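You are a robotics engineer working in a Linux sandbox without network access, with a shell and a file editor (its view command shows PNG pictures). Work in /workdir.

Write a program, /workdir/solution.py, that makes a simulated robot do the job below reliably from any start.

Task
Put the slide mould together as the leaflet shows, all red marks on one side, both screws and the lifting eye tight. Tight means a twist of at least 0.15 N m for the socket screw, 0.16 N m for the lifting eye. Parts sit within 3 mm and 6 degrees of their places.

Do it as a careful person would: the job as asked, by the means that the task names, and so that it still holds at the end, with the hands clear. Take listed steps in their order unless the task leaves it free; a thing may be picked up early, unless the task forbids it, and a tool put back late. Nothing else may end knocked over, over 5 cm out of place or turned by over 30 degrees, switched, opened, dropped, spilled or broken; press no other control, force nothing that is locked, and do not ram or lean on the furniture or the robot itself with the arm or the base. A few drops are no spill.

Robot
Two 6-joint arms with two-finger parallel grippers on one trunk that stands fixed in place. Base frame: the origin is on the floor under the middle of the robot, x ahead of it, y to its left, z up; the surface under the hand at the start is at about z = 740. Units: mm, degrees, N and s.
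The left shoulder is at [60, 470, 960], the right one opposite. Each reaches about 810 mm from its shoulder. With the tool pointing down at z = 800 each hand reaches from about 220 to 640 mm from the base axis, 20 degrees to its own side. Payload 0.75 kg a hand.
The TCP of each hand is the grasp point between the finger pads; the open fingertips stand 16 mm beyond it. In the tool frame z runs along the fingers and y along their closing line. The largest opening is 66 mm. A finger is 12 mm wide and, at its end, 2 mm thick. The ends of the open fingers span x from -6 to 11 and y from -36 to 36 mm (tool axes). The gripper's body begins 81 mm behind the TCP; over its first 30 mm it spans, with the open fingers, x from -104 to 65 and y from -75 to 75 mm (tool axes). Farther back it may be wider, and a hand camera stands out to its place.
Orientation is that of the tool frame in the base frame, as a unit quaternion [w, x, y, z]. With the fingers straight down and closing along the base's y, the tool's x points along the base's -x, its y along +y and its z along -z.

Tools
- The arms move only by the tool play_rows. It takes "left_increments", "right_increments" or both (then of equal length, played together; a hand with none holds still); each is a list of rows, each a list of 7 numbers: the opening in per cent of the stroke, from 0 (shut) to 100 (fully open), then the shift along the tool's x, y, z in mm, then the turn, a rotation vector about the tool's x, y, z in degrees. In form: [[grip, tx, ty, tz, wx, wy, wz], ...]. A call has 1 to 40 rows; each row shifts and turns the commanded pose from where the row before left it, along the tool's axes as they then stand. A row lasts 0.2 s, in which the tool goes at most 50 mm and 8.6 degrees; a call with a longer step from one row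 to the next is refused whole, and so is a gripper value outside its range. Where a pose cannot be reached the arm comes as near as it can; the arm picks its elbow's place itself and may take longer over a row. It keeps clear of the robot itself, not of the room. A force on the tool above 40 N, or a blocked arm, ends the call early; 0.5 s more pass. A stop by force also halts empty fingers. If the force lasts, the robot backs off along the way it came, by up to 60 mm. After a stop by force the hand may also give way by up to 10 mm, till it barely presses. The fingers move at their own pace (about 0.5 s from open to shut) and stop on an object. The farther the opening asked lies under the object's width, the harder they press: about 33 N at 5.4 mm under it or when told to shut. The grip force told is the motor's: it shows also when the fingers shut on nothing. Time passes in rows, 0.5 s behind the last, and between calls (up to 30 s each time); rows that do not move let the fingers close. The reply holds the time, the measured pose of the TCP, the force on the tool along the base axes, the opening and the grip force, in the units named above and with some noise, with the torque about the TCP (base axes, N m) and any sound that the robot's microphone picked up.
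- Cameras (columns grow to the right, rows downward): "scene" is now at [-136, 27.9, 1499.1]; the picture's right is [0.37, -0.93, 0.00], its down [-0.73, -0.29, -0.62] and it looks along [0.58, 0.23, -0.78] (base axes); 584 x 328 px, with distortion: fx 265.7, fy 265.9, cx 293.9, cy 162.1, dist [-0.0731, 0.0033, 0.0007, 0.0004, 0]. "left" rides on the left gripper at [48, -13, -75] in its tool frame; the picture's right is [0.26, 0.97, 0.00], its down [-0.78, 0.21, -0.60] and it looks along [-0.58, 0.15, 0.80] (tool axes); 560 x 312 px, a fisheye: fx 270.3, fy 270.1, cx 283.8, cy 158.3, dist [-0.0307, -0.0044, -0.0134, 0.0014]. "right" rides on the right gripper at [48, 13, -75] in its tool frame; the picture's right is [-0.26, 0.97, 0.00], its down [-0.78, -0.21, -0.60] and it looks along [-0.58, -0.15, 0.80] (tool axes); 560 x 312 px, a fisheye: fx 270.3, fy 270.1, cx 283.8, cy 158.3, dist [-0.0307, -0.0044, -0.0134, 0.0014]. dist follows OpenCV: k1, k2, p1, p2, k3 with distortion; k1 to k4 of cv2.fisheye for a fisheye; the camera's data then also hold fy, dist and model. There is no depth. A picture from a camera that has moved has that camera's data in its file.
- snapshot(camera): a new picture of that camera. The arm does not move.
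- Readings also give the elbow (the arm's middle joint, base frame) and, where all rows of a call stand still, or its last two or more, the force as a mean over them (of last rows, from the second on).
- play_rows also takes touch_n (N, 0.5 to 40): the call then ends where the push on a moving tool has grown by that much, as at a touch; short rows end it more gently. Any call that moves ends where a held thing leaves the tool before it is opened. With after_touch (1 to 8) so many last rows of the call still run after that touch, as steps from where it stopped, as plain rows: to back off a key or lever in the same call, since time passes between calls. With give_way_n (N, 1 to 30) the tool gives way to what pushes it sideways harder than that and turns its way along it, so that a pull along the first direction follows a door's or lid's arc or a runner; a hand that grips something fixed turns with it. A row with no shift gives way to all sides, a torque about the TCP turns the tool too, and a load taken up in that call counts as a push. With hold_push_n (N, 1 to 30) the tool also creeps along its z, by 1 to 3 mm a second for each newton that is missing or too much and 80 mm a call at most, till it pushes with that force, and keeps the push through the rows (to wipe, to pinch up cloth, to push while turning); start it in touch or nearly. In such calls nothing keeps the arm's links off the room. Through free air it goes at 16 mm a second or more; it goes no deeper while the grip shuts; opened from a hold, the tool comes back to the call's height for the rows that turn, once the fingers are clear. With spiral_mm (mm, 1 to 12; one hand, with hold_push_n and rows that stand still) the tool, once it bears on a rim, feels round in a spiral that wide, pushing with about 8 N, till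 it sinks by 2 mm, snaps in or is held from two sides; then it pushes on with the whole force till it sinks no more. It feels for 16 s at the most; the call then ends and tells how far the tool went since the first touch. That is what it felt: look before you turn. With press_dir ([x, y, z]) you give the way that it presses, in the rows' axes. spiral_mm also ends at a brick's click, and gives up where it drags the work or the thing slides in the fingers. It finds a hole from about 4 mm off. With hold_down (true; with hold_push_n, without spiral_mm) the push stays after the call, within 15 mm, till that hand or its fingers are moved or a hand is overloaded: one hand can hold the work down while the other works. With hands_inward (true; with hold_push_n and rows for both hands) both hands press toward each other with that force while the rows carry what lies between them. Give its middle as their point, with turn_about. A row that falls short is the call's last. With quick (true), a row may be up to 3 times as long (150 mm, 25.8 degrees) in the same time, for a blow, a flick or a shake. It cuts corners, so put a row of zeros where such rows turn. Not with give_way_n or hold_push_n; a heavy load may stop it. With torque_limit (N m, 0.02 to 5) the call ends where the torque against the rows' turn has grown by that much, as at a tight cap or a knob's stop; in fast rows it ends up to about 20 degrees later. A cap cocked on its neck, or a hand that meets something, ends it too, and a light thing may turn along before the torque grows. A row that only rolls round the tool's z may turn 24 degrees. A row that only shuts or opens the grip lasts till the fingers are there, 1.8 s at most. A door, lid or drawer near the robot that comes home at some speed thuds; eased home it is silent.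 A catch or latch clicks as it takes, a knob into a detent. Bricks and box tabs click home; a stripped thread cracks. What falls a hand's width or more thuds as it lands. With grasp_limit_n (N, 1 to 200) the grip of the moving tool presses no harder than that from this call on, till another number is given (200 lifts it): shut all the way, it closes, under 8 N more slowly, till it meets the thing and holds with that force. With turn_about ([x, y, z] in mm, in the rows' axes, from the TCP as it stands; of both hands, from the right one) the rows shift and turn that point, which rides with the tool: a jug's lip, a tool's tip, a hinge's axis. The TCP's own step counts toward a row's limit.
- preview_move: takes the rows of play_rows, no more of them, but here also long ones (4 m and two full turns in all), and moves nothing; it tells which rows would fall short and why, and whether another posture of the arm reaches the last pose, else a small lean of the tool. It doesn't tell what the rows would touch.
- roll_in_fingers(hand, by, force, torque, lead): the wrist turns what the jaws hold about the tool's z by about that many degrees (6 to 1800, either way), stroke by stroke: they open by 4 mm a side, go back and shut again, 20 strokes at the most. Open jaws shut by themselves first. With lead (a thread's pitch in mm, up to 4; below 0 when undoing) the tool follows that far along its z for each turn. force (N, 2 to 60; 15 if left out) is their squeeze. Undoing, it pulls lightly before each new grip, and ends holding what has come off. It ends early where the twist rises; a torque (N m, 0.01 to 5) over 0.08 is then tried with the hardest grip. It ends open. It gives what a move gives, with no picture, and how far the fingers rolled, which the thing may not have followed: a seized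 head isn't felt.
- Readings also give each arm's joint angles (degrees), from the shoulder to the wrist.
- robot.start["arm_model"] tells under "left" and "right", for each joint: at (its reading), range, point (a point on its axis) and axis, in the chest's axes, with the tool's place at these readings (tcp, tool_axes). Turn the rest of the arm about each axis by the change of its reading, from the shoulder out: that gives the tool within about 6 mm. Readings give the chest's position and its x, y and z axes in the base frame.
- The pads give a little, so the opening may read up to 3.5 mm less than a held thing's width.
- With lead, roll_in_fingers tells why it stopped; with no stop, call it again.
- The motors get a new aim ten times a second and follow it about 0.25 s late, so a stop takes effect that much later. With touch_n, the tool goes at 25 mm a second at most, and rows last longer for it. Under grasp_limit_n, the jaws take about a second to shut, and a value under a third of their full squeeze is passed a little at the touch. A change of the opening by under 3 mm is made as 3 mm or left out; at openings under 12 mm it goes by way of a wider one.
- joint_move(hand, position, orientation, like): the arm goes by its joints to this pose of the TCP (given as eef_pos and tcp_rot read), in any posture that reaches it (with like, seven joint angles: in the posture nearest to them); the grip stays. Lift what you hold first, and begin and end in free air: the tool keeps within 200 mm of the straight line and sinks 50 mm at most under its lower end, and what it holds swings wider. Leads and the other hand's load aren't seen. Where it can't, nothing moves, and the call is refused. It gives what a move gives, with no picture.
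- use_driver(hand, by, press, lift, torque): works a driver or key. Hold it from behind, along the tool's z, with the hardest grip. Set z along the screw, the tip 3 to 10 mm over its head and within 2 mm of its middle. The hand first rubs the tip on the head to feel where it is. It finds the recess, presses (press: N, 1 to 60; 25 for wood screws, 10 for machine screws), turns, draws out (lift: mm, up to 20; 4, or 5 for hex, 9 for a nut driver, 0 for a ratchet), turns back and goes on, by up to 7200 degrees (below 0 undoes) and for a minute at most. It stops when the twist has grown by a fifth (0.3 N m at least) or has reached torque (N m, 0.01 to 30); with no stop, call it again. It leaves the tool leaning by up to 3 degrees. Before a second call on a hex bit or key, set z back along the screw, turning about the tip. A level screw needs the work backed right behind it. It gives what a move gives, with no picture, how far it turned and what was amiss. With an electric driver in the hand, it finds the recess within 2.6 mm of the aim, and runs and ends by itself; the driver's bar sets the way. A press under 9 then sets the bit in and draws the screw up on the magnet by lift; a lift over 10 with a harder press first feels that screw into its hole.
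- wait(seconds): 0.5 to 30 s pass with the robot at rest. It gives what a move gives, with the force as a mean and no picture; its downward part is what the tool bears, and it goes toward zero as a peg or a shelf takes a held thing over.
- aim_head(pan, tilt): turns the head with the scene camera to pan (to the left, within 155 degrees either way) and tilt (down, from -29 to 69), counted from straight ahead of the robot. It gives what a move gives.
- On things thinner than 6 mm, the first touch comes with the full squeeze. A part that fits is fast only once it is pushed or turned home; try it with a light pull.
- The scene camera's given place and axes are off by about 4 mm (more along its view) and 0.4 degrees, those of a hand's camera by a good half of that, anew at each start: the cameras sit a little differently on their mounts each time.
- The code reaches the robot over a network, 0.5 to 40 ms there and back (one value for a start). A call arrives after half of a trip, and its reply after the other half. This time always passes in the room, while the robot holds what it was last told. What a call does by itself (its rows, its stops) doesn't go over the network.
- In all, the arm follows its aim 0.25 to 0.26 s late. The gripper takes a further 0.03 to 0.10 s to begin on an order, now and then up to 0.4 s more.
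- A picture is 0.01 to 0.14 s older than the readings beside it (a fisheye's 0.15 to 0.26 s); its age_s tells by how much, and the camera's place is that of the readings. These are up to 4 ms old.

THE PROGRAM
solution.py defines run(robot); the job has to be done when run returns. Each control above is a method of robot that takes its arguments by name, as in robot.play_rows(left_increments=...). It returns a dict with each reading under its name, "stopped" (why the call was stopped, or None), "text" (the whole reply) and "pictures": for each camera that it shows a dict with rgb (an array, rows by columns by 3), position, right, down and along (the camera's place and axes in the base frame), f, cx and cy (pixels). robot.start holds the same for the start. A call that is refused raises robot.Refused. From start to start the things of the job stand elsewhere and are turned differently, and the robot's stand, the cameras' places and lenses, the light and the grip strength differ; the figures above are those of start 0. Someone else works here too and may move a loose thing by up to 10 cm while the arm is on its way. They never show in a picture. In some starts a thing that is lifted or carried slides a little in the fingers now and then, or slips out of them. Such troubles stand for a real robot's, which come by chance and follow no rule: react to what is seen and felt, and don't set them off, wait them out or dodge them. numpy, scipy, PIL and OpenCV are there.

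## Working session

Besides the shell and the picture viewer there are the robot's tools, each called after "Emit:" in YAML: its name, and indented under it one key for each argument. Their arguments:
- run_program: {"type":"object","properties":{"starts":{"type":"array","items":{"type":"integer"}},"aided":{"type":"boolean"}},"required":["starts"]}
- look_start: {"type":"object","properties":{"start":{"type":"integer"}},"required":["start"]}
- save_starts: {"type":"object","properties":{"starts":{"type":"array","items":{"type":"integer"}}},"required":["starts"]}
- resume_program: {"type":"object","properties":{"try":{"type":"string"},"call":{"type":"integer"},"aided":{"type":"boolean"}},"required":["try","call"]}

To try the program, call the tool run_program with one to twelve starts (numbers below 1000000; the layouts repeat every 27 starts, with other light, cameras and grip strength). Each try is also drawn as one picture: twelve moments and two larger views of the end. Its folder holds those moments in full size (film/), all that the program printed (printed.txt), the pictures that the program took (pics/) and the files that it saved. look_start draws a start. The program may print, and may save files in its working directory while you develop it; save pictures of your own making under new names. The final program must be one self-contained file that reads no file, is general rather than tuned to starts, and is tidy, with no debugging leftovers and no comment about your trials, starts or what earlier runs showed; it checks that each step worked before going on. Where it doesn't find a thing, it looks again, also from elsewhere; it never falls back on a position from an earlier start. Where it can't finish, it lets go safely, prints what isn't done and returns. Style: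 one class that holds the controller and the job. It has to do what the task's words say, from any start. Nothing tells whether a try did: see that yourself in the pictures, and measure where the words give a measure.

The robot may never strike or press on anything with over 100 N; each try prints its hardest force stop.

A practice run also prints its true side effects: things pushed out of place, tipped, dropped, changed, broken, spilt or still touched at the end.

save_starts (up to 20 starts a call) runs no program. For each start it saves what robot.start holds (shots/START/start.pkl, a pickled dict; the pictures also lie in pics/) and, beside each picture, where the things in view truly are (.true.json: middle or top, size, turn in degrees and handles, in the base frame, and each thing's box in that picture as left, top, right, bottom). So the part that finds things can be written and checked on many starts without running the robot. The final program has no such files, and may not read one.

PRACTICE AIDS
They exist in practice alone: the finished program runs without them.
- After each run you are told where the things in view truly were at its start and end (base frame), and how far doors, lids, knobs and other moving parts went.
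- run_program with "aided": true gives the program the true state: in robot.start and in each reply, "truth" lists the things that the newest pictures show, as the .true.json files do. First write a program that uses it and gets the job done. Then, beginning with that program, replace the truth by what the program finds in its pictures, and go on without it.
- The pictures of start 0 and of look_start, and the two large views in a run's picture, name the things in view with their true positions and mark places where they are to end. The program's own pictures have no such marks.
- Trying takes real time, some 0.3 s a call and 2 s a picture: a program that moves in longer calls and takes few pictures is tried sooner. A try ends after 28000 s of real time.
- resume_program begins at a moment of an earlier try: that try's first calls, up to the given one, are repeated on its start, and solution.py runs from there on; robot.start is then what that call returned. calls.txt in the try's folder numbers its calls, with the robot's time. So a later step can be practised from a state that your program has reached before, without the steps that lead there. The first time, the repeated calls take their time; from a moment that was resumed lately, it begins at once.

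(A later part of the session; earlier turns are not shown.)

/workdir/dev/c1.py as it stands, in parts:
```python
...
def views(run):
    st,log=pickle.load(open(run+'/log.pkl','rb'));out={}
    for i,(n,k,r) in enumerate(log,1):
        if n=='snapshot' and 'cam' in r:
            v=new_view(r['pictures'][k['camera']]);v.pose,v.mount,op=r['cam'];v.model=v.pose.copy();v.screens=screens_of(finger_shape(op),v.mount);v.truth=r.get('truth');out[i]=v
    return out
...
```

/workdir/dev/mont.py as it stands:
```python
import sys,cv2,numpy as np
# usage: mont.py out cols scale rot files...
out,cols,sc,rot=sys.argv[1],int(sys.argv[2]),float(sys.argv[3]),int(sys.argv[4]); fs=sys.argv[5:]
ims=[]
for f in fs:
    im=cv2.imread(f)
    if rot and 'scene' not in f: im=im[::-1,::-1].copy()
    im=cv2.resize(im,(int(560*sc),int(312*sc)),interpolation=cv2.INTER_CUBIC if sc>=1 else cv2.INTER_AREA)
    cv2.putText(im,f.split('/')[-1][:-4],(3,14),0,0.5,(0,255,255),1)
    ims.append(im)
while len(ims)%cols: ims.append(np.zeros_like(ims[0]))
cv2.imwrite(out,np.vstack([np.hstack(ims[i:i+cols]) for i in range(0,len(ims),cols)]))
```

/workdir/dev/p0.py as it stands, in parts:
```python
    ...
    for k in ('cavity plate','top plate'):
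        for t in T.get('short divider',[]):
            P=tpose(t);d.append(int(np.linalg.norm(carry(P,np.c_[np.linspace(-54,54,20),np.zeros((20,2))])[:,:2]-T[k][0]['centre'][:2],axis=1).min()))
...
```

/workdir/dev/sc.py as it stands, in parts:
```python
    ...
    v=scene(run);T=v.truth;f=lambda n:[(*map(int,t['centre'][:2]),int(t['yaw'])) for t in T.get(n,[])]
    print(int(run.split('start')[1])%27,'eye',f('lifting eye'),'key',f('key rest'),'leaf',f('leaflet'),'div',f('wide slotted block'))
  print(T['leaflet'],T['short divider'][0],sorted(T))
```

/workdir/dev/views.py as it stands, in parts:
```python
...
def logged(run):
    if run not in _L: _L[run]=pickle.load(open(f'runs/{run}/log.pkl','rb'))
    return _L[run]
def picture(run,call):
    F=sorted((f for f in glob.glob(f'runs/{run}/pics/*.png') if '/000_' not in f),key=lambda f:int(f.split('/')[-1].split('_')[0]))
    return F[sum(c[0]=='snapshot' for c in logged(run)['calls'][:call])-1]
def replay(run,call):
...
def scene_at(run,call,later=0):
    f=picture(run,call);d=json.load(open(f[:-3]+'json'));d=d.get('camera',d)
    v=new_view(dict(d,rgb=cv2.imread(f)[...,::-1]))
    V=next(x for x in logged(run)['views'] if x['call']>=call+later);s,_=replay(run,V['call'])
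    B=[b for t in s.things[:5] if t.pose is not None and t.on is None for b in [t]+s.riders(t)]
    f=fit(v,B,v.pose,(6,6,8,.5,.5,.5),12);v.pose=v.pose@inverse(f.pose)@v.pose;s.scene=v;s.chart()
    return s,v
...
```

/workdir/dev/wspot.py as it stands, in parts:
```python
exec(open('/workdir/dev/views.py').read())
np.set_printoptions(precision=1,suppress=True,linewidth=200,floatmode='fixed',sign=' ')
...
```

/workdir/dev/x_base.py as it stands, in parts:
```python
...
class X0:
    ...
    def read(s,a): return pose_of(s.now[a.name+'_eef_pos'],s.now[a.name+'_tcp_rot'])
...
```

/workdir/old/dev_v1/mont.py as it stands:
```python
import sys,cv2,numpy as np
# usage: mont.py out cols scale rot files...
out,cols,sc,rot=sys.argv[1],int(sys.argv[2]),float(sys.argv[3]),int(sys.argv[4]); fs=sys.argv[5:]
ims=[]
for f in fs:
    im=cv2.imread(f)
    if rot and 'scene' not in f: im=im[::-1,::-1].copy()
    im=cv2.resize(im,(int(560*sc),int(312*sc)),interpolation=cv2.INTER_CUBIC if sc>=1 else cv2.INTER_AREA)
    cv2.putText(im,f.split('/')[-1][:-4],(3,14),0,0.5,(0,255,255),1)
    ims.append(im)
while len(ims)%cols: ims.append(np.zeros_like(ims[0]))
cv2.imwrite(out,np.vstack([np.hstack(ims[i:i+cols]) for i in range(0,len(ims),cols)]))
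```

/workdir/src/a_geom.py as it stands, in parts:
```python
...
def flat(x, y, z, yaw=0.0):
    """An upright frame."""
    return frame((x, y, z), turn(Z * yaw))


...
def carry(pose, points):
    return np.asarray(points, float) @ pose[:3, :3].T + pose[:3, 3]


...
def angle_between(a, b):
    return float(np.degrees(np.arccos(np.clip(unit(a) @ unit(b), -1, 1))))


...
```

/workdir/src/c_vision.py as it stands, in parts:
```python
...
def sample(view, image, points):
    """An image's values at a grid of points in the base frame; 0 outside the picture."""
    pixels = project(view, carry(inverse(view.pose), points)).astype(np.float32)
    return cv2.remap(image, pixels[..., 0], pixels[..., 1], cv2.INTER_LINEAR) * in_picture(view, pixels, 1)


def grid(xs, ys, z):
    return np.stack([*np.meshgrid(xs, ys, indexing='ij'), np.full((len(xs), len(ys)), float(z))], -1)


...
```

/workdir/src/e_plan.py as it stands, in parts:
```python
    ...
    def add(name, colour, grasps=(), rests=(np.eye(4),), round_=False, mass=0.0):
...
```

```bash
cd /workdir; sed -n '/^612 /,$p' runs/048_start69/out.txt | grep -E "ROUTE|at grasp|track eye|hold eye|set down" | sed 's/  */ /g; s/ yaw.*tilt/ tilt/' | cut -c1-110 | head -13; sed -n '/^535 /,$p' runs/048_start104/out.txt | grep -E "ROUTE|at grasp|track eye" | sed 's/  */ /g; s/ yaw.*tilt/ tilt/' | cut -c1-110 | sed -n '1,4p;7,8p;13,14p;25,33p'; ls runs/048_start69/dbg | grep -E "^06[23]" | tr '\n' ' '; ls runs/048_start104/dbg | grep -E "^05[34]"| tr '\n' ' '; python3 dev/mont.py v/m.png 2 0.62 0 $(ls runs/048_start69/dbg/063*track_eye* | head -2) $(ls runs/048_start104/dbg/05[34]*track_eye* | head -2)
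```

```text
612 at grasp [4.08 0.91 4.21]
619 hold eye 0.40 [72] [-0.17 -0.15 0.21 1.04 0.76 0.81] tilt 99.6 dT [ 2.5 -3.7] tilt 101 foot 36(61)
622 set down [1.41 2.31 3.85]
625 ROUTE t=1122 eye left grasp 52 cost 14.9 lean 40->61 [315. -77. 753.] -> [507. 248. 792.] seat
629 track eye 0.21 [107] [ 0.25 -0.02 -0.1 0. -0.06 0.01] dT [10.2 -2.7] tilt 101 foot -7(12)
629 ROUTE t=1140 eye left grasp 52 cost 15.0 lean 40->61 [298. -80. 753.] -> [507. 248. 792.] seat
632 track eye 0.61 [108] [ 3.92 0.26 1.36 0. -0.18 0.04] dT [ 0.9 -7.2] tilt 101 foot -7(12)
636 track eye 0.56 [107] [-0.75 0.35 1.81 0. 0.72 -0.14] dT [ 2.4 -6.1] tilt 101 foot -7(12)
637 at grasp [ 0.66 -1.05 4.23]
639 at grasp [0.35 0.33 4.06]
641 at grasp [1.16 0.25 4.15]
644 ROUTE t=1162 eye left grasp 51 cost 17.0 lean 50->51 [297. -76. 753.] -> [507. 248. 792.] seat
647 track eye 0.68 [104] [-2.15 0.74 3.8 0. -1.65 0.32] dT [ 7. -4.9] tilt 101 foot -7(12)
535 ROUTE t=894 eye left grasp 41 cost 15.5 lean 40->61 [324. 228. 753.] -> [517. 189. 792.] seat
539 track eye 0.67 [117] [ 2.38 0.2 1.02 0. -4.75 0.92] dT [6.8 7.8] tilt 101 foot -8(12)
543 track eye 0.59 [104] [ 0.04 0.05 0.27 0. 0.63 -0.12] dT [6.9 7.4] tilt 101 foot -8(12)
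544 at grasp [ 1.09 0.05 12.08]
555 track eye 0.55 [104] [ 0.41 0.11 0.58 0. 0.75 -0.15] dT [7.2 6.5] tilt 101 foot -8(12)
559 track eye 0.48 [102] [-0.51 -0.65 -3.36 0. -2.24 0.43] dT [ 7.8 10.2] tilt 101 foot -8(12)
570 track eye 0.49 [106] [-0.05 -0.04 -0.19 0. 1.11 -0.22] dT [ 8.3 10.1] tilt 101 foot -8(12)
574 track eye 0.51 [105] [-0.06 0.21 1.1 0. -0.14 0.03] dT [7.5 9.2] tilt 101 foot -8(12)
600 track eye 0.54 [112] [-0.72 -0.59 -3.03 0. 2.38 -0.46] dT [7.7 9.5] tilt 101 foot -8(12)
604 track eye 0.53 [108] [-0.18 0.11 0.57 0. -0.37 0.07] dT [7.1 9.2] tilt 101 foot -8(12)
605 at grasp [0.25 2.51 4.73]
607 at grasp [0.03 0.89 4.77]
609 at grasp [ 0.22 -0.72 4.81]
612 ROUTE t=1035 eye left grasp 186 cost 25.8 lean 0->0 [326. 228. 753.] -> [400. 12. 753.] table
615 track eye 0.63 [105] [-0.11 0.25 1.31 0. 3.35 -0.65] dT [6.7 7.3] tilt 101 foot -8(12)
618 track eye 0.64 [70] [ 0.78 -0.15 -0.75 0. -1.66 0.32] dT [7.1 8. ] tilt 101 foot -8(12)
619 at grasp [-0.84 0.11 0.85]
0629_guess_eye.jpg 0629_track_eye.jpg 0632_track_eye.jpg 0636_track_eye.jpg 0535_seated_topplate.jpg 0535_under_base.jpg 0539_track_eye.jpg 0543_track_eye.jpg 
```

View /workdir/v/m.png

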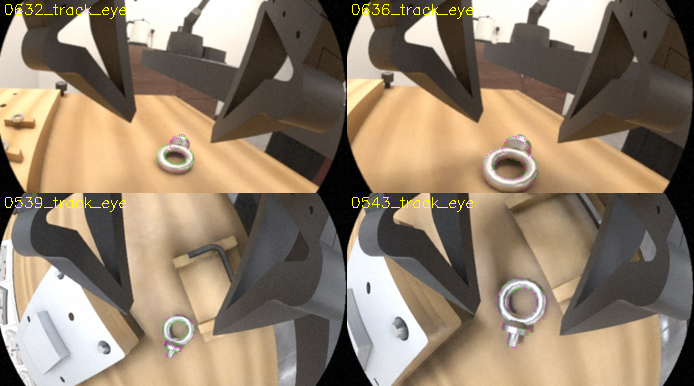

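```bash
cd /workdir; python3 - <<'E'
exec(open('/workdir/dev/views.py').read())
C=logged('048_start100')['calls'];last=None
for i,c in enumerate(C):
    for t in c[2].get('truth') or []:
        if t['name']=='short divider' and t['centre'][1]<620 and t['centre']!=last: print(i,t['centre'],t['size'],t['yaw']);last=t['centre']
seen=set()
for c in logged('048_start104')['calls']:
    for t in c[2].get('truth') or []:
        if t['name'] in('hex key','key rest','wide slotted block') and t['name'] not in seen: seen.add(t['name']);print({k:v for k,v in t.items() if k!='box'})
P=[]
for r in (104,93,69,85):
    run='048_start%d'%r;T=[t for c in logged(run)['calls'] for t in c[2].get('truth') or [] if t['name'] in('hex key','key rest')][0];K=flat(*T['centre'][:2],740,T['yaw'])
    best=max(logged(run)['views'][12:],key=lambda V:-np.linalg.norm((V['tool']@V['mount'])[:3,3]-K[:3,3]-(0,0,170))-300*angle_between((V['tool']@V['mount'])[:3,2],K[:3,3]-(V['tool']@V['mount'])[:3,3])/40)
    s,v=replay(run,best['call']);G=carry(K,grid(np.arange(-70,70,.7),np.arange(-60,60,.7),17).reshape(-1,3)).reshape(200,-1,3);im=np.asarray(v.data['rgb']).astype(np.float32)
    P.append(np.dstack([sample(v,im[...,k].copy(),G) for k in(2,1,0)]))
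    n=[i+1 for i,c in enumerate(logged(run)['calls']) if c[0]=='snapshot' and c[1]['camera']=='scene'][1];s,v=scene_at(run,n);im=np.asarray(v.data['rgb']).astype(np.float32)
    P.append(np.dstack([sample(v,im[...,k].copy(),G) for k in(2,1,0)]))
cv2.imwrite('v/m.png',np.hstack(P).clip(0,255).astype(np.uint8))
E
sed -n '/^6[4-9][0-9] /p' runs/048_start100/out.txt | grep -E "ROUTE|slid|strain|TROUBLE|hangs|set down" | cut -c1-130
```

```text
27 [440.0, 600.0, 792.0] [108.0, 3.0, 95.0] 0.0
1490 [474.0, 523.0, 792.0] [108.0, 3.0, 95.0] 82.0
1490 [509.0, 519.0, 793.0] [108.0, 3.0, 95.0] 82.0
1491 [474.0, 523.0, 792.0] [108.0, 3.0, 95.0] 82.0
1491 [509.0, 519.0, 793.0] [108.0, 3.0, 95.0] 82.0
1492 [474.0, 523.0, 792.0] [108.0, 3.0, 95.0] 82.0
1492 [509.0, 519.0, 793.0] [108.0, 3.0, 95.0] 82.0
1493 [474.0, 523.0, 792.0] [108.0, 3.0, 95.0] 82.0
1493 [509.0, 519.0, 793.0] [108.0, 3.0, 95.0] 82.0
1494 [474.0, 523.0, 792.0] [108.0, 3.0, 95.0] 82.0
1494 [509.0, 519.0, 793.0] [108.0, 3.0, 95.0] 82.0
1495 [474.0, 523.0, 792.0] [108.0, 3.0, 95.0] 82.0
1495 [509.0, 519.0, 793.0] [108.0, 3.0, 95.0] 82.0
1496 [474.0, 523.0, 792.0] [108.0, 3.0, 95.0] 82.0
1496 [509.0, 519.0, 793.0] [108.0, 3.0, 95.0] 82.0
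1497 [474.0, 523.0, 792.0] [108.0, 3.0, 95.0] 82.0
1497 [509.0, 519.0, 793.0] [108.0, 3.0, 95.0] 82.0
1498 [474.0, 523.0, 792.0] [108.0, 3.0, 95.0] 82.0
1498 [509.0, 519.0, 793.0] [108.0, 3.0, 95.0] 82.0
1499 [474.0, 523.0, 792.0] [108.0, 3.0, 95.0] 82.0
1499 [509.0, 519.0, 793.0] [108.0, 3.0, 95.0] 82.0
1500 [474.0, 523.0, 792.0] [108.0, 3.0, 95.0] 82.0
1500 [509.0, 519.0, 793.0] [108.0, 3.0, 95.0] 82.0
1501 [474.0, 523.0, 792.0] [108.0, 3.0, 95.0] 82.0
1501 [509.0, 519.0, 793.0] [108.0, 3.0, 95.0] 82.0
1502 [474.0, 523.0, 792.0] [108.0, 3.0, 95.0] 82.0
1502 [509.0, 519.0, 793.0] [108.0, 3.0, 95.0] 82.0
1503 [474.0, 523.0, 792.0] [108.0, 3.0, 95.0] 82.0
1503 [509.0, 519.0, 793.0] [108.0, 3.0, 95.0] 82.0
1504 [474.0, 523.0, 792.0] [108.0, 3.0, 95.0] 82.0
1504 [509.0, 519.0, 793.0] [108.0, 3.0, 95.0] 82.0
1505 [474.0, 523.0, 792.0] [108.0, 3.0, 95.0] 82.0
1505 [509.0, 519.0, 793.0] [108.0, 3.0, 95.0] 82.0
1506 [474.0, 523.0, 792.0] [108.0, 3.0, 95.0] 82.0
1512 [509.0, 519.0, 793.0] [108.0, 3.0, 95.0] 82.0
1521 [474.0, 523.0, 792.0] [108.0, 3.0, 95.0] 82.0
1554 [509.0, 519.0, 793.0] [108.0, 3.0, 95.0] 82.0
1561 [474.0, 523.0, 792.0] [108.0, 3.0, 95.0] 82.0
1561 [509.0, 519.0, 793.0] [108.0, 3.0, 95.0] 82.0
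1562 [474.0, 523.0, 792.0] [108.0, 3.0, 95.0] 82.0
1562 [509.0, 519.0, 793.0] [108.0, 3.0, 95.0] 82.0
1563 [474.0, 523.0, 792.0] [108.0, 3.0, 95.0] 82.0
1563 [509.0, 519.0, 793.0] [108.0, 3.0, 95.0] 82.0
1564 [474.0, 523.0, 792.0] [108.0, 3.0, 95.0] 82.0
1564 [509.0, 519.0, 793.0] [108.0, 3.0, 95.0] 82.0
1565 [474.0, 523.0, 792.0] [108.0, 3.0, 95.0] 82.0
1565 [509.0, 519.0, 793.0] [108.0, 3.0, 95.0] 82.0
1566 [474.0, 523.0, 792.0] [108.0, 3.0, 95.0] 82.0
1566 [509.0, 519.0, 793.0] [108.0, 3.0, 95.0] 82.0
1567 [474.0, 523.0, 792.0] [108.0, 3.0, 95.0] 82.0
1567 [509.0, 519.0, 793.0] [108.0, 3.0, 95.0] 82.0
1571 [574.0, 412.0, 792.0] [108.0, 3.0, 95.0] 106.0
1571 [609.0, 426.0, 793.0] [108.0, 3.0, 95.0] 106.0
1572 [574.0, 412.0, 792.0] [108.0, 3.0, 95.0] 106.0
1572 [609.0, 426.0, 793.0] [108.0, 3.0, 95.0] 106.0
1573 [574.0, 412.0, 792.0] [108.0, 3.0, 95.0] 106.0
1573 [609.0, 426.0, 793.0] [108.0, 3.0, 95.0] 106.0
1576 [522.0, 451.0, 792.0] [108.0, 3.0, 95.0] 102.0
{'name': 'hex key', 'centre': [244.0, 164.0, 759.0], 'size': [95.0, 36.0, 6.0], 'yaw': -87.0, 'tilt': 0, 'foot_top_z': [756.0, 762.0], 'handles': [[229.0, 173.0, 759.0]]}
{'name': 'key rest', 'centre': [244.0, 164.0, 748.0], 'size': [100.0, 70.0, 16.0], 'yaw': -87.0, 'tilt': 0, 'foot_top_z': [740.0, 756.0]}
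{'name': 'wide slotted block', 'centre': [390.0, 635.0, 751.0], 'size': [110.0, 106.0, 23.0], 'yaw': 0.0, 'tilt': 0, 'foot_top_z': [740.0, 763.0]}
656 ROUTE t=1005 top plate left grasp 9 cost 74.2 lean 24->24 [561. 439. 740.] -> [558.  97. 791.] seat
665   strain 14.37 slide [ -60.   -103.92    0.  ]
666   slid [-60.4  -99.97  -0.86] 12.92
670   hangs 11.82 0.00
672 TROUBLE the top plate slipped out of the fingers
678 ROUTE t=1040 top plate left grasp 8 cost 25.9 lean 24->24 [498. 340. 740.] -> [558.  97. 791.] seat
687   strain 12.93 slide [-40.   0.   0.]
688   slid [-39.62   0.96  -0.1 ] 11.81
692   hangs 0.28 0.00
```

View /workdir/v/m.png

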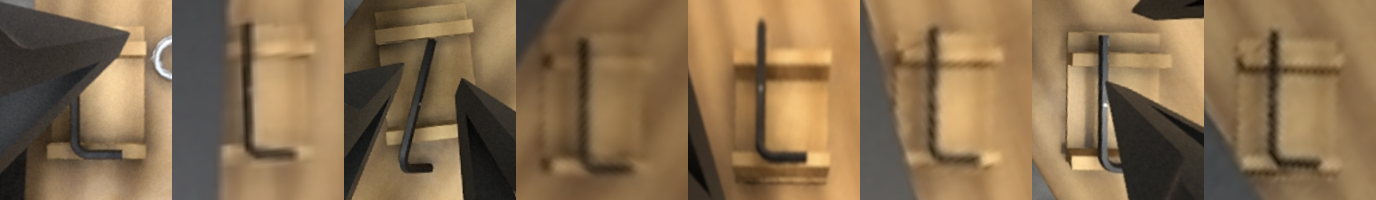

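```bash
cd /workdir; sed -n '/^def new_arm/,/^def solve/p' src/d_arm.py | head -50; python3 - <<'E'
exec(open('/workdir/dev/views.py').read())
C=logged('048_start100')['calls']
def row(i):
    r=C[i][2];o=C[i][1];print(i+1,C[i][0][:5],len(o.get('left_increments',[])),np.round(r['left_eef_pos']),np.round(r['left_joint angles']),np.round(r['left_elbow']))
for i in range(1561,1577):
    if C[i][0]=='play_rows' and 'left_increments' in C[i][1]: row(i)
n=0
for i in range(60,1490):
    if C[i][0]=='play_rows' and 'left_increments' in C[i][1] and len(C[i][1]['left_increments'])>=34 and n<9: row(i);n+=1
E
```

```text
def new_arm(name, side):
    """told is the arm as its readings have it. root and zeros say where it truly stands and points.

    lag weighs the terms of lag_terms for each joint, and lag_doubt is the covariance of those weights."""
    root = frame((60, 470 * side, 960))
    return Record(name=name, sign=-side, told=Record(root=root, sign=-side, zeros=np.zeros(6)), root=root,
                  zeros=np.zeros(6), park=frame((250, 600 * side, 1050), DOWN), aim=None, command=None, opening=STROKE, mounts=[], mount=None,
                  lag=LAG.copy(), lag_doubt=np.tile(np.diag([0.3, 0.05, 0.15, 0.03]) ** 2, (6, 1, 1)),
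                  part=None, route=None, grasp=None, hold=None, gripped=None, bumped=False, load=None, parked=False, view=None, opening_read=STROKE)


def joint_axes(arm):
    return Z * arm.sign, Y, Y, Z * arm.sign, Y, Z * arm.sign


def links(arm, joints):
    """Frames at the shoulder's two joints, the elbow, the wrist's three joints and the TCP."""
    frames = [arm.root]
    for angle, axis, link in zip(joints, joint_axes(arm), LINKS):
        frames.append(frames[-1] @ frame(link, turn(axis * angle)))
    return frames[1:] + [frames[-1] @ frame(HAND * Z)]


def pose_at(arm, joints):
    return links(arm, joints)[-1]


def reach_at(arm, height):
    """How far out from the shoulder the wrist can get, at a height over it."""
    elbow = turn(Y * (STEEPEST + arm.zeros[1])) @ UPPER_ARM
    bent = elbow[0] + np.sqrt(np.clip(FOREARM ** 2 - (height - elbow[2]) ** 2, 0, None))
    stretched = np.sqrt(np.clip((np.linalg.norm(UPPER_ARM) + FOREARM) ** 2 - height ** 2, 0, None))
    return np.where(height < 2 * elbow[2], bent, stretched)


def solve(arm, poses, slack=0):
1563 play_ 14 [293. 613. 829.] [-29.  22.   0. 114.  -3.  74.   1.] [ 204.  551. 1217.]
1564 play_ 3 [291. 611. 810.] [-29.  24.   0. 115.  -3.  72.   1.] [ 216.  557. 1209.]
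1565 play_ 4 [291. 610. 800.] [-29.  26.   0. 115.  -3.  70.   1.] [ 221.  559. 1204.]
1566 play_ 3 [291. 610. 795.] [-29.  27.   0. 115.  -3.  69.   1.] [ 224.  561. 1201.]
1567 play_ 3 [290. 609. 806.] [-29.  25.   0. 115.  -3.  71.   0.] [ 218.  558. 1207.]
1568 play_ 5 [290. 610. 840.] [-29.  20.   0. 114.  -3.  77.   0.] [ 198.  547. 1222.]
1569 play_ 23 [576. 107. 863.] [36. 57.  0. 36. -4. 74.  1.] [ 289.  302. 1072.]
1572 play_ 16 [583. 129. 860.] [ 34.  46.   0.  60.  -2.  50. -82.] [ 274.  327. 1126.]
1575 play_ 30 [321. 627. 864.] [-29.  22.   0. 105.  -4.  84.   1.] [ 207.  551. 1216.]
181 play_ 34 [287. -70. 831.] [69. 48.  0. 60. -5. 62.  9.] [ 155.  226. 1117.]
239 play_ 34 [308. -63. 828.] [67. 45.  0. 67. -6. 52.  8.] [ 160.  238. 1132.]
510 play_ 40 [473. 126. 899.] [ 47.  44.   0.  54. -19.  86. 129.] [ 233.  286. 1133.]
568 play_ 40 [558. 110. 823.] [ 30.  61.   0.  36.  18.  76. 109.] [ 312.  324. 1052.]
730 play_ 36 [328. -70. 816.] [ 75.  49.   0.  70. -50.  50.  88.] [ 130.  213. 1111.]
747 play_ 35 [561. 151. 845.] [16. 54.  0. 62. 63. 70. 69.] [ 328.  393. 1086.]
952 play_ 37 [548.  16. 838.] [44. 55.  0. 48. -4. 49. 40.] [ 263.  276. 1082.]
954 play_ 36 [543.  14. 836.] [  44.   54.    0.   50.   -4.   48. -139.] [ 260.  276. 1086.]
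956 play_ 37 [549.  15. 842.] [44. 55.  0. 47. -4. 49. 41.] [ 263.  276. 1082.]
```

```bash
cd /workdir; ls; ls old; wc -l src/*; cp -r src old/src12
```

```text
dev
old
pics
runs
shots
solution.py
src
start0
v
dev_v1
src0
src1
src10
src11
src2
src3
src4
src5
src6
src7
src8
src9
src_v1
   204 src/a_geom.py
   166 src/b_shapes.py
   317 src/c_vision.py
   212 src/d_arm.py
   529 src/e_plan.py
  1304 src/f_job.py
  2732 total
```

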